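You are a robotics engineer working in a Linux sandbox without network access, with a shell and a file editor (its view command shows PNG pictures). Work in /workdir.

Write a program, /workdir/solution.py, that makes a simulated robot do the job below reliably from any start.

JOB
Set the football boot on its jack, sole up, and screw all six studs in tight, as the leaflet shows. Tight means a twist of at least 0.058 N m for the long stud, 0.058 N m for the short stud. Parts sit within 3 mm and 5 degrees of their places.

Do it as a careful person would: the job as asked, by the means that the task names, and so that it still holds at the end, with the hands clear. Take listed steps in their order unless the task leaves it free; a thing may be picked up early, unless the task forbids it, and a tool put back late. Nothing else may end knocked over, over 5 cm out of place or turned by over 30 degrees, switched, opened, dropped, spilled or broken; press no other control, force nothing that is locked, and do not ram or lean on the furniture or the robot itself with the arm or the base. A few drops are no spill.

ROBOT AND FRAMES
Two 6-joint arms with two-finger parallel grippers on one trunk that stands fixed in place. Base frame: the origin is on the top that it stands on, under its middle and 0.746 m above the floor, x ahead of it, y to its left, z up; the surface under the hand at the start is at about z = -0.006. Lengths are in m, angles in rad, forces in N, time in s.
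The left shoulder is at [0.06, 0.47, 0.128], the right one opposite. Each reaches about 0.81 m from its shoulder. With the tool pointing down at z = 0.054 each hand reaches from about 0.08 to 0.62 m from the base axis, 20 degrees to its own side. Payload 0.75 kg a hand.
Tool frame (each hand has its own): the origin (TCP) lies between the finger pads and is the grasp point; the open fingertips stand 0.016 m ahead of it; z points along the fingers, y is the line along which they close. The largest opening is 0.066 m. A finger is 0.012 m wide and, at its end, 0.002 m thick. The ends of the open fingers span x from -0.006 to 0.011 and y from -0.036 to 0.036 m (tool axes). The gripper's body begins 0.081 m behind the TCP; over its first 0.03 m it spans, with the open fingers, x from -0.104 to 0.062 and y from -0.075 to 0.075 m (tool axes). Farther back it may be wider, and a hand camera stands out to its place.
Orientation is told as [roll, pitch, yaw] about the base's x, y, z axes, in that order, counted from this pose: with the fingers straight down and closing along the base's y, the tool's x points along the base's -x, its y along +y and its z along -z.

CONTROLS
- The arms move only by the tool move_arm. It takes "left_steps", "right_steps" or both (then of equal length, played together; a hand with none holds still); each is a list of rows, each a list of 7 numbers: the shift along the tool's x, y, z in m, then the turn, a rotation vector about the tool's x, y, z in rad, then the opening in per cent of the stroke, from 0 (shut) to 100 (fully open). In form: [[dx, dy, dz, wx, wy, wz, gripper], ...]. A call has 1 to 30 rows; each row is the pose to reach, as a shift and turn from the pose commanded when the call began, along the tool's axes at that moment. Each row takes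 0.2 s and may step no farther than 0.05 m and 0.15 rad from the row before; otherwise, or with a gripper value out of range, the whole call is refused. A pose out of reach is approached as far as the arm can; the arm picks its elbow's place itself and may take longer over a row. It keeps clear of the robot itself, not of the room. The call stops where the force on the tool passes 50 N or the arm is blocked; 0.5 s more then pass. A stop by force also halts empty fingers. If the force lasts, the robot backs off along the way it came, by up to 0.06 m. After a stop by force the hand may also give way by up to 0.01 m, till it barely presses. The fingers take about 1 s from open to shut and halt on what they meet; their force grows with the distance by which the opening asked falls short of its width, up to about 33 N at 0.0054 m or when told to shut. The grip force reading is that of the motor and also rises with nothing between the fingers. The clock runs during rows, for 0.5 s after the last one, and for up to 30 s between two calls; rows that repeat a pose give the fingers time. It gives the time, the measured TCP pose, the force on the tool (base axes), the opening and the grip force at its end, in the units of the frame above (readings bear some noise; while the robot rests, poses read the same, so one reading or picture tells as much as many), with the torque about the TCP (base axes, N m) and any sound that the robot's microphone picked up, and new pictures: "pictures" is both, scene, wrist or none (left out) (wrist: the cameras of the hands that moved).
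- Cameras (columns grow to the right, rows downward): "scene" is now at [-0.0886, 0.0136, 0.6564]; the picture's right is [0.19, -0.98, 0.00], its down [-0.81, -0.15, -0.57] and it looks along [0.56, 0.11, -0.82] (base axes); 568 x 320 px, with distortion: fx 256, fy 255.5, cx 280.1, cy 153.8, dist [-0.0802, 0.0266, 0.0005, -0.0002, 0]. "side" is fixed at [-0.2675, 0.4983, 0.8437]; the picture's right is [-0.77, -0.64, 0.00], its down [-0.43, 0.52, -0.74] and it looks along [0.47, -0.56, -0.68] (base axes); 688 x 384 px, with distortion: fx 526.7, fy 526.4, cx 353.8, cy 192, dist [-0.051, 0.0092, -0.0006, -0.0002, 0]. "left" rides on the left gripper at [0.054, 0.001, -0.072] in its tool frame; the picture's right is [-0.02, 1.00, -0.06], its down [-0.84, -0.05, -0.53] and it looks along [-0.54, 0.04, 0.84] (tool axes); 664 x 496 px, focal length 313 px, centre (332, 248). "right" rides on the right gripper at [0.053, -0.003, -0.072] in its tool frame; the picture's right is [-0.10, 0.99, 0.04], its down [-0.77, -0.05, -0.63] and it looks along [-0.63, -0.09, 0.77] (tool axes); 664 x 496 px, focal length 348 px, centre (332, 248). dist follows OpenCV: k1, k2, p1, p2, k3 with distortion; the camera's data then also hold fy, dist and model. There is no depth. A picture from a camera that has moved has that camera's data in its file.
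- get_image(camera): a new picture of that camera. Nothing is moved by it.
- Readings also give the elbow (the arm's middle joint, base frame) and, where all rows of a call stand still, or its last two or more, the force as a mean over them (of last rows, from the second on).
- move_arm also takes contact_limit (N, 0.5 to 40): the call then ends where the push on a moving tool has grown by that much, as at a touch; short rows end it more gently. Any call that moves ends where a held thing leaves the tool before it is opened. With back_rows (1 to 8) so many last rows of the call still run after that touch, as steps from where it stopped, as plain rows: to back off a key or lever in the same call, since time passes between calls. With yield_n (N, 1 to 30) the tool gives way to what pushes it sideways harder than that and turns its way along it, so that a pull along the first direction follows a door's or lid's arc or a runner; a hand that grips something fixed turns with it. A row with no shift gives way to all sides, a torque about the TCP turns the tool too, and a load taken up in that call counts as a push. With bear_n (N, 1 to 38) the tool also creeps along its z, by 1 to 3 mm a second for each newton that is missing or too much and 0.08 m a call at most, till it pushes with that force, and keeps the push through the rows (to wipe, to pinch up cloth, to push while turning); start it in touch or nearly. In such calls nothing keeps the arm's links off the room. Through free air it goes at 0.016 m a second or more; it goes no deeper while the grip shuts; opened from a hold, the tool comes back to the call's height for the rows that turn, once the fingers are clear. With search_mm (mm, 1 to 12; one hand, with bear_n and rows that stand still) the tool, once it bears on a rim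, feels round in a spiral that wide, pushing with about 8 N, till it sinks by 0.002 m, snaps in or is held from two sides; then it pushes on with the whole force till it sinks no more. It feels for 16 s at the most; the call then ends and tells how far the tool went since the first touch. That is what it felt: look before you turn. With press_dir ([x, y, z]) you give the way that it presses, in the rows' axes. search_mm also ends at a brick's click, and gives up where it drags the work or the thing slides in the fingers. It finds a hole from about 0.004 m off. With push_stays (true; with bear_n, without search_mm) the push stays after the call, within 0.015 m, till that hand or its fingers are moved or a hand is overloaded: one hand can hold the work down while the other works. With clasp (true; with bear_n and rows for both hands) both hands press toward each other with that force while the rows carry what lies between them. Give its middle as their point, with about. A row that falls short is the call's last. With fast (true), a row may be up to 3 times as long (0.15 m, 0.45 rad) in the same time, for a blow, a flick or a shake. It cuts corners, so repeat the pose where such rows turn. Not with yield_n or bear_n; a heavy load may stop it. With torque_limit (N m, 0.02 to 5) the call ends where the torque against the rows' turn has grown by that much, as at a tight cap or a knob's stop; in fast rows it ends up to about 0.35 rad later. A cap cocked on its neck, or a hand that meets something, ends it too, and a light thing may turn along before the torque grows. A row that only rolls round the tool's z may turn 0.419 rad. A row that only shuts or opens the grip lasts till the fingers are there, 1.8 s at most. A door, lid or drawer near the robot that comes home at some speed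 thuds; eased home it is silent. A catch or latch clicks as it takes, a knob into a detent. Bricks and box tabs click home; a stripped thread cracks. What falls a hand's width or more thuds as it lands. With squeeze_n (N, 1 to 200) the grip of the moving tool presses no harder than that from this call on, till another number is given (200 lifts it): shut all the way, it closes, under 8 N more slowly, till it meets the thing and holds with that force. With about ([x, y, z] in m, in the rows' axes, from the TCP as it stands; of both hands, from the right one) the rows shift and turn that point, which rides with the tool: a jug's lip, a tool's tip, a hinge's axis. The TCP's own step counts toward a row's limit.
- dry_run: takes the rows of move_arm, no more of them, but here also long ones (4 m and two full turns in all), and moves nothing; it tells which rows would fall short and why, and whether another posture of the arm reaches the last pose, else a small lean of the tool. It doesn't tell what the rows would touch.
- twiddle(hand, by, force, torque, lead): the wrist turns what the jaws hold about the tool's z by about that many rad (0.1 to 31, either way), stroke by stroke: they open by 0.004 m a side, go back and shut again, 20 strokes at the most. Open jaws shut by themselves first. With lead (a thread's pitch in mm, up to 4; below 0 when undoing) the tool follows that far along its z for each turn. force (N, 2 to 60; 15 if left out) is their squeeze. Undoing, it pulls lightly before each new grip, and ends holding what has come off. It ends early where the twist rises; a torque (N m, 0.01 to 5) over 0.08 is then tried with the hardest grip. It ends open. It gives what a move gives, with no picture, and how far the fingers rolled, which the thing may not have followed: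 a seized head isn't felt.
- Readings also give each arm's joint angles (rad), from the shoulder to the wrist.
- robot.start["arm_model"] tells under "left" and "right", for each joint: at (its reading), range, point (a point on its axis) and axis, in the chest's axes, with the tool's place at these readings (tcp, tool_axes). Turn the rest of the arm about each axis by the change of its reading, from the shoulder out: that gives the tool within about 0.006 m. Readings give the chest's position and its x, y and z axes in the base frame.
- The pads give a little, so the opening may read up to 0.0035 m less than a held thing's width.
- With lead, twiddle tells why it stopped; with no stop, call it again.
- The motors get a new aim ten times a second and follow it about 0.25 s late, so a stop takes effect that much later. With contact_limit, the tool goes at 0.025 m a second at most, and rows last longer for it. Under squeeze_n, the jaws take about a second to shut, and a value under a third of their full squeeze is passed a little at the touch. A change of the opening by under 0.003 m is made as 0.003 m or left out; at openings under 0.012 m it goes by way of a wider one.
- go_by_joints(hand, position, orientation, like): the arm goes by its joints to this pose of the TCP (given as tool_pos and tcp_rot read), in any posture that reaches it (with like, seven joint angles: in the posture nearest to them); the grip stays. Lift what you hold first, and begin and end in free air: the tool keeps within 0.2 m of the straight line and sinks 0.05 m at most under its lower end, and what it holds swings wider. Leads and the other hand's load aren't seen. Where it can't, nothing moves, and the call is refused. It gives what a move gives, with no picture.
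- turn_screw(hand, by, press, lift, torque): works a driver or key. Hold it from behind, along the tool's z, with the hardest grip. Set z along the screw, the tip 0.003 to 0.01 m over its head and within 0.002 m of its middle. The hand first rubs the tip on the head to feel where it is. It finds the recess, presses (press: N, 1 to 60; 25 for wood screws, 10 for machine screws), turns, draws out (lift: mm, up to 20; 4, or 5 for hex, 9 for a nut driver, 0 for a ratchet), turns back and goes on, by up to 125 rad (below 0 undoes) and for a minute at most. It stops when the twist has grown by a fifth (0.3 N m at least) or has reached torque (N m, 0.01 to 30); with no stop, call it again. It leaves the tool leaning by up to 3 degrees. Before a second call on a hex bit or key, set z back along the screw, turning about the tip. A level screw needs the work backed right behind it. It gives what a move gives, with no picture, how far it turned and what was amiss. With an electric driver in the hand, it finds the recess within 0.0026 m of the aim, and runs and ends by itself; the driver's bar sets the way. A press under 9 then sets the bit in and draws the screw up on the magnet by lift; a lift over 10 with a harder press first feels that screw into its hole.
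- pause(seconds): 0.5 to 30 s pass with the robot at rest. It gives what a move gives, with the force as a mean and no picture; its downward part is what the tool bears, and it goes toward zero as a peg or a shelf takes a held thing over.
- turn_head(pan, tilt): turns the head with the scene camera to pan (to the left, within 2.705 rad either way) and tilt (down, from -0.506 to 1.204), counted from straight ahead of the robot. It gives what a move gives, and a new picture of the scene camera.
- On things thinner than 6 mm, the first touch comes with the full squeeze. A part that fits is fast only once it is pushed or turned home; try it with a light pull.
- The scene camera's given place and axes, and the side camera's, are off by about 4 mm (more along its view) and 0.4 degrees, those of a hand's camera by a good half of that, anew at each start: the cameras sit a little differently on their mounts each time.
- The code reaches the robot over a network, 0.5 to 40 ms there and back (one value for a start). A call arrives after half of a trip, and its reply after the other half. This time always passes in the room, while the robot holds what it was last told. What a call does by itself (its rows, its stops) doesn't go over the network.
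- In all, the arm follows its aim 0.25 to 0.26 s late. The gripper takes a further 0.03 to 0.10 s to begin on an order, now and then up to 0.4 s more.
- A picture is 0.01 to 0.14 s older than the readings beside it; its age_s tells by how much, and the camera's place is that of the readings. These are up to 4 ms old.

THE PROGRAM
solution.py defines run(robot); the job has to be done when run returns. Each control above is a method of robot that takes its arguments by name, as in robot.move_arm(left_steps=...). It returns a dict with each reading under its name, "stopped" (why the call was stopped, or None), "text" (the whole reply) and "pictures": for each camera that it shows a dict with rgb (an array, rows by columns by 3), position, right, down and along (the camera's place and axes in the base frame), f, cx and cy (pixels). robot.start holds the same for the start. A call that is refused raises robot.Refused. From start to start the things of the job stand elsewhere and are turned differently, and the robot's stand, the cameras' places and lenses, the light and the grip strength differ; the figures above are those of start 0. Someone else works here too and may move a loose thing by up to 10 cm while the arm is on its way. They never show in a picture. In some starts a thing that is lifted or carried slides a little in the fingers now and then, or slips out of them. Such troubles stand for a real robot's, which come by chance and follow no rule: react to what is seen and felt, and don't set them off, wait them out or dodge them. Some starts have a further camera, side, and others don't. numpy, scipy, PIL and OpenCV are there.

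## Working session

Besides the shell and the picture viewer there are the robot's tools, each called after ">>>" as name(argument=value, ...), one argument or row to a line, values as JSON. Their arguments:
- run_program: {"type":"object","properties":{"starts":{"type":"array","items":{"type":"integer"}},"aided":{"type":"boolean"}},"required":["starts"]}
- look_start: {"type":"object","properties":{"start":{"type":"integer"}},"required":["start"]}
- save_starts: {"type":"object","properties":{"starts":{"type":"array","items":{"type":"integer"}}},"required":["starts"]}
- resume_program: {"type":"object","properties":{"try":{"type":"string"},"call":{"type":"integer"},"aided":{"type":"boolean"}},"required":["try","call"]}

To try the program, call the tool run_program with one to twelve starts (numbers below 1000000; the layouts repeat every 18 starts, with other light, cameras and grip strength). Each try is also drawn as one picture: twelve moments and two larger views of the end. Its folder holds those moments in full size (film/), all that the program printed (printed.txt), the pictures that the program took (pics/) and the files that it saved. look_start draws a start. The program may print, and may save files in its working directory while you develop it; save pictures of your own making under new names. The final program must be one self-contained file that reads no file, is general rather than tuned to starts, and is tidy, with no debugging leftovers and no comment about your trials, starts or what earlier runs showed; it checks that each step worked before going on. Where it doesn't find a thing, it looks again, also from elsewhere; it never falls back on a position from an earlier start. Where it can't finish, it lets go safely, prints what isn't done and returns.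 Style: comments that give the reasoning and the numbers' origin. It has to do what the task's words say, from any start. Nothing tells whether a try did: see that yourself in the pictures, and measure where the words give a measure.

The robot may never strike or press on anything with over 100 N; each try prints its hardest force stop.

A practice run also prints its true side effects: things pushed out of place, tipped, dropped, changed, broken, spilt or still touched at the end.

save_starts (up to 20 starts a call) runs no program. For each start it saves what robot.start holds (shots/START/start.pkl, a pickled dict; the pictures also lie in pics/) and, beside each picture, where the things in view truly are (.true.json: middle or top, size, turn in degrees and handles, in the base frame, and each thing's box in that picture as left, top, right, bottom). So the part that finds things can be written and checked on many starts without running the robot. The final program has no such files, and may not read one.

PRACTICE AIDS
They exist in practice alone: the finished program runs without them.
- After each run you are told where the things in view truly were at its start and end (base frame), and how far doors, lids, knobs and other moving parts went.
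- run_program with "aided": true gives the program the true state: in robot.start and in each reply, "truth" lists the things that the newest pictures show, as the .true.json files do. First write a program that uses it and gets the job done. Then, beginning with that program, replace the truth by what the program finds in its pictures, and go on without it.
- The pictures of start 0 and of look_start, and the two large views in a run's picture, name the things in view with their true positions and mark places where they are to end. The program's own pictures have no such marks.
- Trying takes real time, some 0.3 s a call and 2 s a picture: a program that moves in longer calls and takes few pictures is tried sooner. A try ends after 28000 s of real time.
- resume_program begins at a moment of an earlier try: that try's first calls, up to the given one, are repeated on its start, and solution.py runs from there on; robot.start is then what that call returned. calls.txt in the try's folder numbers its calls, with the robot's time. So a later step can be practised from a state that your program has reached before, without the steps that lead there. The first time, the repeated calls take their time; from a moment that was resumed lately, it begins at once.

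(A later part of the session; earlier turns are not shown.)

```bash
                readings = [arm.twist()]
                for _ in range(3):
                    arm.roll(0.01)
                    readings.append(arm.twist())
                note("  readings", np.array(readings), friction)
                if np.mean(readings) > friction + 2 * TIGHT:
                    return np.mean(readings) - friction
            free.append(arm.twist())
    raise Trouble("a stud turns without getting tight")


def tighten(shop, stud):
    arm = turning_arm(shop, stud)
    gap = see_standing_stud(shop, stud, arm)
    # The fingertips stay 2.5 mm over the boss, and the hexagon sinks between them.
    tool = over(stud, FOOT * stud.mm - gap + 2.5 * MM)
    roll = (joints_for(arm.side, tool)[5] + STROKE / 2) % (math.pi / 3) - STROKE / 2
    tool = at_roll(arm, tool, roll)
    arm.opening = SPINNING
    arm.roll(roll - arm.q[5])
    arm.settle(raised(tool, gap + 0.02), 0.012 * UP, along=4 * MM)
    arm.line(raised(tool, 0.002), 0.005)
    try:
        # The gap is known to some tenths of a millimetre; the rest is for the small steps.
        run_down(arm, tool, 2 * math.pi * (gap / stud.mm - 0.9) / PITCH)
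        twist = pull_tight(arm, tool)
    finally:
        arm.grip(ASTRIDE)
        arm.line(raised(arm.tool, HOVER), 0.006)
    gap = see_standing_stud(shop, stud, arm)
    if gap > MM:
        raise Trouble(f"a {stud.kind} stud binds {gap / MM:.1f} mm above its seat")
    stud.tight = True
    print(f"{stud.kind} stud {stud.socket + 1} is seated and held a twist of {twist:.2f} N m")


def fit_stud(shop, kind):
    """Get one more stud of this kind in tight, going on from wherever it is."""
    while not any(stud.socket is not None and not stud.tight for stud in shop.studs):
        loose = [stud for stud in shop.studs if stud.kind == kind and stud.socket is None]
        if not loose:
            survey(shop)
            loose = [stud for stud in shop.studs if stud.kind == kind and stud.socket is None]
        empty = [socket for socket, wanted in enumerate(KINDS)
                 if wanted == kind and all(stud.socket != socket for stud in shop.studs)]
        plan = cheapest(plan for stud in loose for plan in direct_plans(shop, stud, empty))
        if plan:
            stud, arm, grip, socket = plan
            note("plan", arm.side, socket, "slant", math.degrees(math.acos(-grip[2, 2])))
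            pick_stud(shop, stud, arm, grip)
            start_stud(shop, stud, arm, socket)
        elif any(move_stud(shop, stud) for stud in loose):
            raise Trouble(f"a {kind} stud had to be laid elsewhere first")
        else:
            raise Trouble(f"no {kind} stud lies within reach")
    checkpoint(shop, "started")
    tighten(shop, next(stud for stud in shop.studs if stud.socket is not None and not stud.tight))


EOF
cat > src/90_run.py <<'EOF'
# ------------------------------------------------------------------ the job

def clear_jack(shop):
    survey(shop)
    for stud in blocked_studs(shop):
        move_stud(shop, stud)


def take_stock(shop):
    """After a mishap: a hand whose fingers have met has lost what it held."""
    for arm in shop.arms:
        if arm.width < 0.008:
            arm.grip(ASTRIDE)


def keep_trying(shop, step, *arguments, tries=6):
    for left in reversed(range(tries)):
        try:
            return step(shop, *arguments)
        except (Trouble, shop.robot.Refused) as trouble:
            note("TROUBLE", trouble)
            take_stock(shop)
            if not left:
                raise
            print(f"trying again: {trouble}")


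def work(shop):
    if not shop.mounted:
        keep_trying(shop, clear_jack)
        checkpoint(shop, "cleared")
        keep_trying(shop, mount_boot)
        shop.mounted = True
    for kind in KINDS[sum(stud.tight for stud in shop.studs):]:
        checkpoint(shop, "next stud")
        keep_trying(shop, fit_stud, kind)
    for arm in shop.arms:
        arm.park()
    print("done")


def run(robot):
    shop = Workshop(robot)
    shop.mounted = False
    survey(shop, shop.get_bearings())
    checkpoint(shop, "surveyed")
    work(shop)
EOF
cd dev; python3 - <<'EOF'
from ed import *
cut('src/60_studs.py','    def slide','        fits = self','''    def slide(self, view, frame, reach, ways=LEVEL):
        """The best pose among shifts of this one in two ways, roughly, and its fit."""
        steps = np.arange(-reach, 1.01 * reach, 2 * MM)
        poses = np.tile(frame, (len(steps) ** 2, 1, 1))
        poses[:, :3, 3] += grid(steps, steps).reshape(-1, 2) @ ways
''')
app('dev/dbg.py','''def _fmt(a):
    if isinstance(a,(float,np.floating)): return '%.3f'%a
    if isinstance(a,Stud): return 'est y%d t%d | truth %s'%(np.degrees(heading(a.frame[:3,2] if a.frame[2,2]<.95 else a.frame[:3,0])),np.degrees(math.acos(np.clip(a.frame[2,2],-1,1))),near(a.place))
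    if isinstance(a,Arm): return told(a)+' sag'+str(np.round(a.sag*1e3))
    return a
def note(*a):
    say(*map(_fmt,a))
    if _PICS: _PICS[-1].setdefault('note',[]).append([dict(x.__dict__) if isinstance(x,Stud) else x for x in a if not isinstance(x,(Arm,Exception))])
def checkpoint(w,tag): save(w,tag)
_W=[]; _wi=Workshop.__init__
def _winit(s,r): _W.append(s); _wi(s,r)
Workshop.__init__=_winit
_run=run
def run(robot):
    try: _run(Spy(robot))
    except Exception: say(traceback.format_exc()); print(traceback.format_exc()[-300:])
    dump(_W[0])
''')
sub('dev/dbg.py',"t=min([t for t in TRUTH[0] if name in t['name']],key=lambda t:length(np.array(t['centre'])-p)); return","t=min([t for t in TRUTH[0] if name in t['name']] or TRUTH[0],key=lambda t:length(np.array(t['centre'])-p)); return")
sub('dev/dbg.py',"'scene','left:','right:'))","'scene','left:','right:','stops so far'))")
sub('dev/dbg.py',"truth=TRUTH[0],call=_N[0]))","truth=TRUTH[0],call=_N[0],boot=_W[0].__dict__.get('boot') if _W else None,held=arm and arm.held,studs=[dict(x.__dict__) for x in _W[0].__dict__.get('studs',[])] if _W else []))")
sub('dev/dbg.py',"_N[0]=call\n","_N[0]=call; _W.append(w)\n")
sub('dev/off.py',"v.note=p.get('note');","v.note=p.get('note') or []; v.boot=p.get('boot'); v.held=p.get('held'); v.studs=p.get('studs');")
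app('dev/off.py','''def note(*a): pass
sol.note=note
''')
EOF
cd ..; ./build.sh dev/dbg.py
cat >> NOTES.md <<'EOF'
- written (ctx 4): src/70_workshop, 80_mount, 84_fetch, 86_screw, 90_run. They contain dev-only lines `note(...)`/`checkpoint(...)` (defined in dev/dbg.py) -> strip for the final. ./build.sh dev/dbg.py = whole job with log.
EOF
cat > dev/t3.py <<'EOF'
# planner on the 18 layouts
from off import *
import json,glob,time
def shop_of(k):
    st=pickle.load(open('/workdir/shots/%d/start.pkl'%k,'rb')); w=Workshop(FakeRobot(st)); b=w.bench; v=View(st['pictures']['scene'])
    T={}
    for f in glob.glob('/workdir/shots/%d/pics/*.true.json'%k):
        for t in json.load(open(f))['things']: T[tuple(t['centre'])]=t
    assert b.find_roughly(v); b.find_leaflet(v); bt=[t for t in T.values() if 'boot' in t['name']][0]
    b.numbers[2]=bt['foot_top_z'][0]; b.numbers[4]=bt['size'][0]/.1857
    w.boot=pose(rot_z(math.radians(bt['yaw'])),bt['centre'])@shift(-np.array([47.3,5.5,40])*b.mm)
    for t in T.values():
        if 'stud' in t['name']:
            p=np.array(t['centre']); p[2]=b.table+(FLAT+(PLATE[2] if p[2]-b.table>.013 else 0))*b.mm
            w.studs.append(Stud(t['name'].split()[0],pose(rot_z(math.radians(t['yaw']+90))@turn([math.radians(t['tilt']),0,0]),p),b.mm))
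    return w
if __name__=='__main__':
  for k in range(18):
    w=shop_of(k); t0=time.time(); out=[]; standing=w.boot
    for s in w.studs:
        w.boot=seat_pose(w.bench); socks=[i for i in range(6) if KINDS[i]==s.kind]; P=direct_plans(w,s,socks); w.boot=standing
        best=[min([p for p in P if p[4]==i],key=lambda p:p[0],default=[np.inf]) for i in socks]; p=best[0]
        if p[0]<1.4: out.append('%s%d:%.1f/%.1f'%(p[2].side[0],math.degrees(math.acos(-p[3][2,2])),p[0],max(q[0] for q in best)))
        else:
            so=Solids(w.things(but=s)); c=min(((e+pick_effort(a,s.frame@g,so,o),a,g,o) for e,g,o in any_grips(s.frame) for a in w.arms),key=lambda c:c[0])
            try: f=free_place(w,c[1],pinch(pose(turn([math.pi/2,0,0])),c[2][:3,:3],c[3]),c[3]) if c[0]<9 else None
            except Trouble: f=None
            out.append('[%.1f move %s %.1f o%d%s]'%(p[0],c[1].side[0],c[0],c[3]*1e3,'' if f is not None else ' NOPLACE %s'%(carry(inverse(w.bench.jack),s.place)*1e3).round()))
    g=seating_grip(w); print(k,'tilt %.2f'%math.asin(g[0,2]),*out,'%.0fs'%(time.time()-t0),flush=True)
EOF
cd dev && python3 t3.py
```

```text
  35   61 boot 0.6898084579264369 [274.46 183.16  32.39] -161.28176233057332 ([0.278, 0.18, 0.034], -162.0, 180)
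  37   63 boot 0.13470523371787443 [273.52 182.32  32.39] -161.11197694818296 ([0.278, 0.18, 0.034], -162.0, 180)
  36   61 boot 0.1824876491244191 [168.72  56.97  35.3 ] 8.839470958656102 ([0.241, 0.068, 0.035], -172.0, 180)
  39   65 boot 0.4747522980993265 [245.64  67.1   35.3 ] -172.90988828564664 ([0.241, 0.068, 0.035], -172.0, 180)
0 tilt 0.00 r54:0.2/0.2 r54:0.1/0.1 [inf move l 0.0 o27] [inf move r 0.3 o27] r80:1.3/1.7 r54:1.0/1.0 1s
1 tilt -0.30 r54:0.1/0.1 l72:0.7/0.7 [inf move l 0.6 o27] r54:0.8/0.8 [inf move l 0.3 o27] l63:0.4/0.4 1s
2 tilt 0.00 [1.7 move l 0.0 o27] r63:1.2/1.2 [inf move r 0.6 o27] [inf move r 0.0 o27] r72:0.8/1.5 r54:0.3/0.3 1s
3 tilt 0.00 [inf move r 0.0 o27] [inf move l inf o27 NOPLACE [135.  59.   7.]] [2.6 move r 0.0 o27] [1.6 move r 0.3 o27] [inf move r 0.3 o27] r54:0.4/0.4 1s
4 tilt 0.00 [1.4 move l 0.0 o27] r54:0.2/0.2 [inf move l 2.3 o34] r54:0.7/0.7 l63:0.5/0.5 r54:0.3/0.3 1s
5 tilt -0.30 l63:0.3/0.3 [inf move l inf o27 NOPLACE [-51. -16.  17.]] [inf move r 1.0 o27] [inf move l 0.3 o27] r54:1.3/1.3 [inf move l 1.3 o34] 1s
6 tilt -0.15 r54:0.3/0.3 l54:1.2/1.2 [inf move r 0.1 o27] [3.1 move r 1.0 o27] [2.0 move l 1.6 o27 NOPLACE [-103.   33.    7.]] [inf move l 0.3 o27] 7s
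7 tilt -0.45 [inf move r 1.5 o34] [2.4 move l 0.0 o27] r72:0.8/1.1 [1.5 move r 0.0 o27] [inf move l inf o27 NOPLACE [-46. -23.  16.]] r54:0.2/0.2 1s
8 tilt 0.00 r54:0.1/0.1 [inf move r 2.1 o27] [inf move r 1.6 o27] [inf move r 0.3 o27] l54:0.4/0.4 r54:0.6/0.6 1s
9 tilt 0.00 [inf move r 1.6 o34] r54:1.4/1.4 r63:0.6/0.6 [2.0 move r 0.9 o27] [inf move l 1.0 o27] [inf move l inf o27 NOPLACE [186. -80.   7.]] 1s
10 tilt -0.15 r54:0.4/0.4 r72:1.0/1.5 [1.5 move l 0.0 o27] r72:1.1/1.1 [inf move l 1.0 o34] r54:0.1/0.1 1s
11 tilt 0.00 [inf move r 0.0 o27] [inf move r 1.0 o34] r54:0.1/0.1 [2.0 move l 0.0 o27] [inf move r 1.8 o34] r54:0.1/0.1 2s
12 tilt 0.00 [inf move r 0.3 o27] [2.1 move r 0.7 o27] [inf move l 1.6 o34] [inf move l 0.0 o27] [inf move r 1.5 o34] r80:1.1/1.2 2s
13 tilt 0.00 [inf move l 0.0 o27] l54:1.2/1.2 [2.6 move r 0.0 o27] r54:0.7/0.7 r72:1.3/2.0 [1.6 move l 0.1 o27] 1s
14 tilt 0.00 r63:0.9/0.9 [inf move r 2.4 o34] [inf move l inf o27 NOPLACE [105.  21.   7.]] r72:0.9/1.2 [inf move l 1.3 o27] [inf move l 0.0 o27] 1s
15 tilt -0.15 [inf move l 1.6 o27] [inf move r 0.3 o27] r54:0.6/0.6 [inf move l 1.5 o34] [inf move l 0.0 o27] [inf move r 0.4 o27] 1s
16 tilt -0.45 [inf move l 0.3 o27] l63:0.4/0.4 r63:0.7/0.7 [inf move l 0.6 o27] [2.2 move l 0.0 o27] [inf move r 0.0 o27] 1s
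17 tilt 0.00 [inf move r 0.5 o27] r54:0.1/0.1 [2.0 move l 0.1 o27] r72:1.4/1.7 [3.1 move l 1.3 o27] [1.6 move r 0.0 o27] 1s
```

```bash
cd /workdir; wc -l src/* dev/*.py; cat build.sh; ls runs
```

```text
    23 src/00_head.py
   236 src/10_geometry.py
   243 src/20_arm.py
   200 src/30_view.py
   254 src/40_bench.py
   217 src/50_boot.py
   169 src/60_studs.py
   145 src/70_workshop.py
   194 src/80_mount.py
   218 src/84_fetch.py
   226 src/86_screw.py
    47 src/90_run.py
    65 dev/dbg.py
    23 dev/e1.py
    33 dev/e10.py
    32 dev/e11.py
    22 dev/e12.py
    19 dev/e13.py
    25 dev/e14.py
    23 dev/e15.py
    18 dev/e16.py
    30 dev/e17.py
    24 dev/e2.py
    40 dev/e3.py
    30 dev/e4.py
     9 dev/e5.py
    33 dev/e6.py
    10 dev/e7.py
    26 dev/e8.py
    20 dev/e9.py
     7 dev/ed.py
    15 dev/f2.py
    63 dev/fit1.py
    21 dev/g1.py
    12 dev/g2.py
    30 dev/geo.py
    51 dev/lib0.py
    34 dev/lib1.py
    18 dev/m.py
    19 dev/mont.py
    44 dev/off.py
   180 dev/p1.py
    20 dev/s1.py
    31 dev/sfm.py
    32 dev/t1.py
    17 dev/t2.py
    29 dev/t3.py
  3277 total
#!/bin/bash
cd /workdir; cat src/[0-9]*.py > sol.py; cat sol.py "$@" > solution.py; python3 -m py_compile solution.py
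002_start0
003_start0
003_start18
004_start0
005_start0
006_start0
007_start0
007_start3
007_start5
008_start0
008_start3
009_start0
010_start0
011_start0
012_start0
013_start0
014_start0
015_start0
016_start0
017_start0
018_start0
019_start0
```

```bash
cd /workdir; cat src/00_head* src/10_geometry* src/20_arm*
```

```text
"""Set the football boot on its jack, sole up, and screw its six studs in tight."""

import functools
import itertools
import math

import cv2
import numpy as np
from scipy import ndimage
from scipy.linalg import block_diag
from scipy.optimize import least_squares
from scipy.spatial.transform import Rotation

MM = 0.001
UP = np.array([0.0, 0.0, 1.0])
LEVEL = np.eye(3)[:2]
RANDOM = np.random.default_rng(0)


class Trouble(Exception):
    """A step did not work; the message says which."""


# ---------------------------------------------------------------- geometry
# A pose is a 4 x 4 matrix that takes a thing's own frame into the base frame.

def unit(v):
    v = np.asarray(v, float)
    return v / np.maximum(np.linalg.norm(v, axis=-1, keepdims=True), 1e-12)


def length(v):
    return float(np.linalg.norm(v))


def rot_y(angle):
    c, s = math.cos(angle), math.sin(angle)
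    return np.array([[c, 0, s], [0, 1, 0], [-s, 0, c]])


def rot_z(angle):
    c, s = math.cos(angle), math.sin(angle)
    return np.array([[c, -s, 0], [s, c, 0], [0, 0, 1]])


def turn(vector):
    return Rotation.from_rotvec(vector).as_matrix()


def turn_of(matrix):
    return Rotation.from_matrix(matrix[:3, :3]).as_rotvec()


def pose(axes=np.eye(3), at=(0, 0, 0)):
    matrix = np.eye(4)
    matrix[:3, :3], matrix[:3, 3] = axes, at
    return matrix


def shift(by):
    return pose(at=by)


def raised(matrix, by):
    return shift(by * UP) @ matrix


def inverse(matrix):
    return pose(matrix[:3, :3].T, -matrix[:3, :3].T @ matrix[:3, 3])


def carry(matrix, points):
    """Points of a thing's own frame, in the frame that its pose is given in."""
    return np.asarray(points) @ matrix[:3, :3].T + matrix[:3, 3]


def axes_from(z, x):
    """Axes with this z, and with x as near to the given one as can be."""
    z = unit(z)
    y = unit(np.cross(z, x))
    return np.column_stack([np.cross(y, z), y, z])


def heading(vector):
    return math.atan2(vector[1], vector[0])


def angle_between(a, b):
    return math.acos(np.clip(unit(a) @ unit(b), -1, 1))


def between(a, b, part):
    axes = a[:3, :3] @ turn(part * turn_of(inverse(a) @ b))
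    return pose(axes, a[:3, 3] + part * (b[:3, 3] - a[:3, 3]))


def straight(a, b, step, turn_step=0.12):
    """Poses on the straight way from a to b, a itself left out."""
    way = inverse(a) @ b
    count = max(1, math.ceil(max(length(way[:3, 3]) / step, length(turn_of(way)) / turn_step)))
    return [between(a, b, k / count) for k in range(1, count + 1)]


def varied(matrix, changes):
    """One pose for each row of changes: a shift and a turn, in the pose's own axes."""
    steps = np.tile(np.eye(4), (len(changes), 1, 1))
    steps[:, :3, 3], steps[:, :3, :3] = changes[:, :3], turn(changes[:, 3:6])
    return matrix @ steps


def grid(*axes):
    return np.stack(np.meshgrid(*axes, indexing="ij"), -1)


def climb(score, start, spread, rounds=8, count=120):
    """Maximise a score of many rows of numbers at once, by sampling round the best ones."""
    best, spread = np.array(start, float), np.array(spread, float)
    middle, top = best, -np.inf
    for _ in range(rounds):
        trials = middle + spread * RANDOM.standard_normal((count, len(best)))
        trials[0], trials[1] = best, middle
        values = score(trials)
        elite = trials[np.argsort(-values)[:max(5, count // 12)]]
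        best, middle, top = elite[0], elite.mean(0), values.max()
        spread = 0.35 * spread + 0.65 * elite.std(0)
    return best, float(top)


# -------------------------------------------------------------- kinematics
# Links and ranges are those of robot.start["arm_model"]. The six angles are waist, shoulder,
# elbow, forearm roll, wrist bend and wrist roll, counted as the right arm counts them.

SHOULDER = {"left": np.array([0.06, 0.47, 0.128]), "right": np.array([0.06, -0.47, 0.128])}
UPPER_ARM, CRANK, FOREARM, HAND = 0.3059, 0.196, 0.3, 0.1998
# Inside the true ranges, and off the stretched elbow and wrist, where the arm is ill to steer.
LOWEST = np.array([-2.9, -1.6, 0.5, -2.85, 0.3, -2.85])
HIGHEST = np.array([2.9, 1.15, 3.0, 2.85, 2.08, 2.85])
OPEN = 0.066


def chain(side, q):
    """The elbow, the wrist and the tool's pose at these joint angles."""
    waist = rot_z(q[0])
    elbow = SHOULDER[side] + UPPER_ARM * (waist @ rot_y(q[1] + CRANK))[:, 2]
    forearm = waist @ rot_y(q[1] + q[2])
    wrist = elbow + FOREARM * forearm[:, 2]
    tool = forearm @ rot_z(q[3]) @ rot_y(q[4]) @ rot_z(q[5])
    return elbow, wrist, pose(tool, wrist + HAND * tool[:, 2])


def tool_pose(side, q):
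    return chain(side, q)[2]


def joints_for(side, tool):
    """The joint angles for a tool pose, elbow up; out of reach, the elbow comes out straight."""
    wrist = tool[:3, 3] - HAND * tool[:3, 2] - SHOULDER[side]
    cosine = (wrist @ wrist - UPPER_ARM ** 2 - FOREARM ** 2) / (2 * UPPER_ARM * FOREARM)
    bend = math.acos(min(1, max(-1, cosine)))
    lean = (math.atan2(math.hypot(wrist[0], wrist[1]), wrist[2])
            - math.atan2(FOREARM * math.sin(bend), UPPER_ARM + FOREARM * math.cos(bend)))
    rest = (rot_z(heading(wrist)) @ rot_y(lean + bend)).T @ tool[:3, :3]
    return np.array([heading(wrist), lean - CRANK, bend + CRANK, heading(rest[:, 2]),
                     math.acos(min(1, max(-1, rest[2, 2]))), math.atan2(rest[2, 1], -rest[2, 0])])


def in_range(q):
    return bool(np.all(q >= LOWEST) and np.all(q <= HIGHEST))


def awkwardness(q):
    """0 for an easy posture; grows by 1 for each joint that is at the end of its range."""
    room = np.minimum(q - LOWEST, HIGHEST - q)
    return float(np.sum(np.clip(1 - room / 0.5, 0, None) ** 2) + 0.05 * q[3] ** 2)


# --------------------------------------------------------------- obstacles

def box(frame, low, high, rounding=0.0):
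    """A solid between two corners in a frame, its upright edges rounded by this radius."""
    low, high = np.array(low, float), np.array(high, float)
    return frame @ shift((low + high) / 2), (high - low) / 2, rounding


def rod(a, b, radius):
    frame = pose(axes_from(np.subtract(b, a), [0.3, 1, 0.1]), a)
    return box(frame, [-radius, -radius, 0], [radius, radius, length(np.subtract(b, a))], radius)


class Solids:
    """Boxes, packed so that many points are tested against all of them at once."""

    def __init__(self, boxes):
        backs = np.array([inverse(frame) for frame, _, _ in boxes])
        self.axes, self.offsets = backs[:, :3, :3], backs[:, :3, 3:]
        self.halves = np.array([half for _, half, _ in boxes])[:, :, None]
        self.roundings = np.array([rounding for _, _, rounding in boxes])[:, None]

    def local(self, points):
        return self.axes @ np.reshape(points, (-1, 3)).T + self.offsets

    def distance(self, points):
        """From each point to the nearest solid; negative inside one."""
        x, y, z = (np.abs(self.local(points)) - self.halves).transpose(1, 0, 2)
        x, y = x + self.roundings, y + self.roundings
        flat = np.where((x > 0) & (y > 0), np.sqrt(x * x + y * y), np.maximum(x, y))
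        flat -= self.roundings
        out = np.where((flat > 0) & (z > 0), np.sqrt(flat * flat + z * z), np.maximum(flat, z))
        return out.min(0)

    def hide(self, eye, points):
        """Which points have a solid between them and the eye."""
        start = self.local(eye)
        way = self.local(points) - start + 1e-12
        first, second = (-self.halves - start) / way, (self.halves - start) / way
        enter, leave = np.minimum(first, second).max(1), np.maximum(first, second).min(1)
        return ((enter < leave) & (enter < 1) & (leave > 0)).any(0)


def finger_points(opening, sign):
    """Points on one finger in the tool frame: a wedge, as measured in pictures of the hand."""
    points = []
    for z in (16, 12, 8, 3, -3, -10, -18, -27, -37, -48, -60):
        low, high = -2 - 0.36 * (16 - z), 7.7 + 0.27 * (16 - z)
        outside = np.interp(z, [-60, -40, 0, 16], [29, 24, 7.8, 2.3])
        across = np.linspace(low, high, 3 + int((high - low) / 13))
        points += [(x, y, z) for x in across for y in (0.1 * min(16 - z, 40), outside)]
    return (np.array(points) * MM + [0, opening / 2, 0]) * [1, sign, 1]


def hand_balls(opening):
    """The hand as rows of x, y, z and radius in the tool frame."""
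    fingers = np.vstack([finger_points(opening, 1), finger_points(opening, -1)])
    body = [(x, y, -98, 20) for x in (-18, 18) for y in (-60, -30, 0, 30, 60)]     # the rail
    body += [(52, 0, -76, 11), (45, 0, -92, 13)]                                   # the camera
    body += [(x, y, z, 20) for x, z in ((-50, -112), (-70, -100), (-86, -104), (-86, -130), (-50, -140))
             for y in (-7, 7)]                                                     # the bracket
    body += [(0, 0, z, 40) for z in (-135, -165, -200)]                            # the motors
    # The farther from the tip, the coarser the points lie, so they get some thickness there.
    return np.vstack([np.column_stack([fingers, 0.06 * (0.016 - fingers[:, 2])]),
                      np.array(body) * MM])


def moved_balls(frame, balls):
    return np.column_stack([carry(frame, balls[:, :3]), balls[:, 3]])


def padded(balls, share):
    """The balls with room round them that grows with the distance from the fingertips."""
    room = share * np.linalg.norm(balls[:, :3] - [0.003, 0, 0.016], axis=1) - 0.02 * share
    return balls + np.outer(np.maximum(room, 0), [0, 0, 0, 1])


def cheapest(choices):
    """Of rows that begin with a cost, the rest of the best one; None if all are infinite."""
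    best = min(choices, key=lambda choice: choice[0], default=[math.inf])
    return best[1:] if best[0] < math.inf else None


# -------------------------------------------------------------------- arms

# How far each joint's command must lead it before it moves (rad), from slow to-and-fro steps.
FRICTION = np.array([3.5, 10.5, 6.5, 2.5, 1.5, 6.0]) * 0.001
NO_LOAD = np.zeros((0, 4))


class Arm:
    """One arm, steered by where its tool truly is.

    The joints read wrong by constant offsets, and the two long links bend a little with
    reach; `errors` holds these (6 + 2 numbers) and the camera's error on its bracket (6).
    A command must also lead the reading by the joint's sag and friction.
    """

    def __init__(self, robot, side, obstacles):
        self.robot, self.side, self.obstacles = robot, side, obstacles
        self.errors = np.zeros(14)
        self.opening = OPEN
        self.held = None          # the pose of what is held, in the tool frame,
        self.load = NO_LOAD       # and balls round it
        self.margin = 0.03        # kept free on the way; less once the errors are known
        self.read(robot.start)
        self.forget_command()

    def read(self, reply):
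        self.reply = reply
        axes = Rotation.from_euler("xyz", reply[self.side + "_tcp_rot"]).as_matrix()
        self.as_read = pose(axes @ np.diag([-1, 1, -1]), reply[self.side + "_tool_pos"])
        self.q_read = joints_for(self.side, self.as_read)
        self.width = reply[self.side + "_width"]

    def forget_command(self):
        """The robot has moved its command by itself: count on from where the arm is."""
        self.command, self.sag = self.q_read.copy(), np.zeros(6)

    @staticmethod
    def joint_error(q, errors):
        outer = FOREARM * math.sin(q[1] + q[2])
        reach = UPPER_ARM * math.sin(q[1] + CRANK) + outer
        return errors[:6] + [0, errors[6] * (reach - 0.4), errors[7] * (outer - 0.28), 0, 0, 0]

    @property
    def q(self):
        return self.q_read + self.joint_error(self.q_read, self.errors)

    @property
    def tool(self):
        return tool_pose(self.side, self.q)

    def send(self, commands, **options):
        """Play joint commands as rows; gives the reason if the robot stopped them."""
        for first in range(0, len(commands), 30):
            part = commands[first:first + 30]
            back = inverse(tool_pose(self.side, self.command))
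            ways = [back @ tool_pose(self.side, q) for q in part]
            grip = min(100.0, 100 * self.opening / OPEN)
            rows = [[*map(float, way[:3, 3]), *map(float, turn_of(way)), grip] for way in ways]
            self.read(self.robot.move_arm(**{self.side + "_steps": rows}, **options))
            self.command = part[-1]
            if self.reply["stopped"] or "bear_n" in options:
                self.forget_command()
                return self.reply["stopped"]
        return None

    def follow(self, path, free=True, **options):
        """Go through these true joint angles. In free air, the lag that is left tells the sag."""
        before = last = self.q_read
        lead = np.clip(self.command - self.q_read - self.sag, -FRICTION, FRICTION)
        commands = []
        for q in path:
            wanted = q - self.joint_error(q - self.errors[:6], self.errors)
            # Steps of 3 mrad and more take up all the friction; smaller ones only a share.
            lead = np.clip(lead + (wanted - last) * FRICTION / 0.0015, -FRICTION, FRICTION)
            commands.append(wanted + self.sag + lead)
            last = wanted
        stopped = self.send(commands + commands[-1:], **options)
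        if free and not stopped:
            lead, moved = self.command - self.q_read - self.sag, self.q_read - before
            expected = np.where(np.abs(moved) > 0.002, self.command - last - self.sag,
                                np.clip(lead, -FRICTION, FRICTION))
            self.sag += 0.8 * (lead - expected)
        return stopped

    def line(self, goal, step=0.015, **options):
        path = [joints_for(self.side, tool) for tool in straight(self.tool, goal, step)]
        if np.abs(np.diff([self.q] + path, axis=0)).max() > 0.5:
            raise Trouble(f"the {self.side} arm cannot go straight from here")
        stopped = self.follow(path, **options)
        if stopped:
            raise Trouble(f"the {self.side} arm was {stopped}")

    def settle(self, goal, point=(0, 0, 0), within=1.0 * MM, along=1.5 * MM, tries=5):
        """Bring a point of the tool frame to where the goal pose has it; gives the miss.

        The wrist has far less friction than shoulder and elbow, so it alone makes the last
        corrections across the tool, at the price of a fraction of a degree.
        """
        target, sag = carry(goal, point), self.sag.copy()
        for _ in range(tries):
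            # Lag that no sag explains means touch: asking for more would only press harder.
            self.sag = np.clip(self.sag, sag - 0.01, sag + 0.01)
            tool = self.tool
            miss = tool[:3, :3].T @ (target - carry(tool, point))
            if abs(miss[2]) > along or length(turn_of(inverse(tool) @ goal)) > 0.03:
                self.line(goal)
            elif length(miss[:2]) > within:
                self.swing(miss, point)
            else:
                break
        return target - carry(self.tool, point)

    def swing(self, by, point, **options):
        """Move a point across the tool (tool axes) by turning the hand about the wrist."""
        swing = turn(np.array([-by[1], by[0], 0]) / (HAND + point[2]))
        goal = self.tool @ pose(swing, -HAND * UP) @ shift(HAND * UP)
        return self.follow([joints_for(self.side, goal)], **options)

    def roll(self, by):
        """Turn the last joint alone; such rows may be 0.419 rad long."""
        parts = np.linspace(0, by, math.ceil(abs(by) / 0.41) + 1)[1:]
        return self.send([self.command + part * np.eye(6)[5] for part in parts])

    def twist(self):
        """The torque against a forward roll as read, the joint's own friction included."""
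        return float(-self.as_read[:3, 2] @ self.reply[self.side + "_wrist_torque"])

    def grip(self, opening, squeeze=200):
        """Work the fingers; gives their width. Their jolt frees the joints, so the push that
        friction was holding back is eased first."""
        lead = np.clip(self.command - self.q_read - self.sag, -FRICTION, FRICTION)
        self.opening = opening
        if opening:
            self.held, self.load = None, NO_LOAD
        self.send([self.q_read + self.sag + 0.3 * lead] * 2, squeeze_n=squeeze)
        return self.width

    def hold(self, held, balls):
        self.held, self.load = held, moved_balls(held, balls)

    def placing(self, frame):
        """The tool pose that brings what is held to this pose."""
        return frame @ inverse(self.held)

    def effort(self, tools, solids, balls):
        """How awkward these tool poses are; infinite if one is out of reach or touches."""
        joints = [joints_for(self.side, tool) for tool in tools]
        if all(in_range(q) for q in joints) and all(
                self.clearance(q, solids, balls) > 0 for q in joints):
            return max(map(awkwardness, joints))
        return math.inf

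    def clearance(self, q, solids, balls):
        """The least gap between the solids and this arm with these balls on its tool."""
        elbow, wrist, tool = chain(self.side, q)
        links = np.vstack([np.linspace(elbow, wrist, 7), (elbow + SHOULDER[self.side]) / 2])
        gaps = solids.distance(np.vstack([carry(tool, balls[:, :3]), links]))
        return float(np.min(gaps - np.r_[balls[:, 3], [0.045] * len(links)]))

    def surroundings(self):
        return Solids(self.obstacles(self)), np.vstack([hand_balls(self.opening), self.load])

    def solids(self, q):
        """This arm and its load as an obstacle to the other."""
        elbow, wrist, tool = chain(self.side, q)
        half, load = self.width / 2, self.load[:, :3]
        return [rod(SHOULDER[self.side], elbow, 0.05), rod(elbow, wrist, 0.045),
                box(tool, load.min(0, initial=0), load.max(0, initial=0)),
                box(tool, [-0.04, -0.04, -0.24], [0.04, 0.04, -0.08], 0.02),
                box(tool, [-0.106, -0.03, -0.16], [0.065, 0.03, -0.06]),
                box(tool, [-0.036, -0.077, -0.12], [0.036, 0.077, -0.06]),
                box(tool, [-0.024, -half - 0.03, -0.06], [0.033, half + 0.03, -0.02]),
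                box(tool, [-0.012, -half - 0.015, -0.02], [0.021, half + 0.015, 0.016])]

    def route(self, goal):
        """Joint-space corners of a clear way to the goal, or None."""
        solids, balls = self.surroundings()
        start = self.q
        ends = [(q, self.clearance(q, solids, balls) - MM) for q in (start, goal)]

        def clear(q):
            # Next to an end that is itself tight, the way need only open out gradually.
            needed = min(self.margin, *(gap + 0.03 * np.abs(q - end).max() for end, gap in ends))
            return self.clearance(q, solids, balls) >= needed

        def open_way(a, b):
            count = math.ceil(span(a, b) / 0.015) + 1
            return all(clear(a + (b - a) * part)
                       for part in RANDOM.permutation(np.linspace(0, 1, count)))

        def span(a, b):
            # About the farthest that any part of the arm goes: each joint's lever, in m.
            return float(np.abs(b - a) @ [0.5, 0.5, 0.4, 0.2, 0.2, 0.11])

        if open_way(start, goal):
            return [start, goal]
        trees = [[[start]], [[goal]]]
        for attempt in range(600):
            own, other = trees[attempt % 2], trees[1 - attempt % 2]
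            wide = min(1.0, 0.15 + attempt / 200)
            q = start + (goal - start) * RANDOM.uniform(-0.1, 1.1)
            q += wide * RANDOM.standard_normal(6) * [0.5, 0.3, 0.4, 0.7, 0.5, 0.9]
            q[1:3] -= RANDOM.uniform(0, 0.25, 2)        # there is more room higher up
            q = np.clip(q, LOWEST, HIGHEST)
            branch = min(own, key=lambda path: span(path[-1], q))
            if not (clear(q) and open_way(branch[-1], q)):
                continue
            own.append(branch + [q])
            for facing in sorted(other, key=lambda path: span(path[-1], q))[:3]:
                if open_way(q, facing[-1]):
                    corners = own[-1] + facing[::-1]
                    return corners[::-1] if attempt % 2 else corners
        return None

    def travel(self, goal, pace=1.0):
        """Go to a tool pose by a clear way."""
        q = joints_for(self.side, goal)
        corners = self.route(q) if length(tool_pose(self.side, q) - goal) < MM else None
        if corners is None:
            raise Trouble(f"the {self.side} arm finds no clear way")
        path = []
        for a, b in zip(corners, corners[1:]):
            fine = np.linspace(a, b, 201)
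            tools = np.array([tool_pose(self.side, q) for q in fine])
            # Rows needed for each fine step, with room under the limits of 0.05 m and 0.15 rad.
            steps = np.diff(tools, axis=0)
            rows = np.maximum(np.linalg.norm(steps[:, :3, 3], axis=1) / 0.034,
                              np.linalg.norm(steps[:, :3, :3], axis=(1, 2)) / 2 ** 0.5 / 0.115)
            rows = np.r_[0, np.cumsum(np.maximum(rows, np.abs(b - a).max() / 200 / 0.25))] / pace
            marks = np.linspace(0, rows[-1], math.ceil(rows[-1]) + 1)
            marks = np.r_[0.3 * marks[1:2], marks[1:]]      # a short first row takes up friction
            path += [a + (b - a) * part for part in np.interp(marks, rows, np.linspace(0, 1, 201))]
        stopped = self.follow(path) if path else None
        if stopped:
            raise Trouble(f"the {self.side} arm was {stopped}")

    def park(self):
        """Out to its own side, where it hides nothing and is in nobody's way."""
        place = SHOULDER[self.side] + [0.24, 0, 0.14]
        if length(self.tool[:3, 3] - place) > 0.04:
            self.travel(pose(np.diag([-1.0, 1, -1]), place))
```

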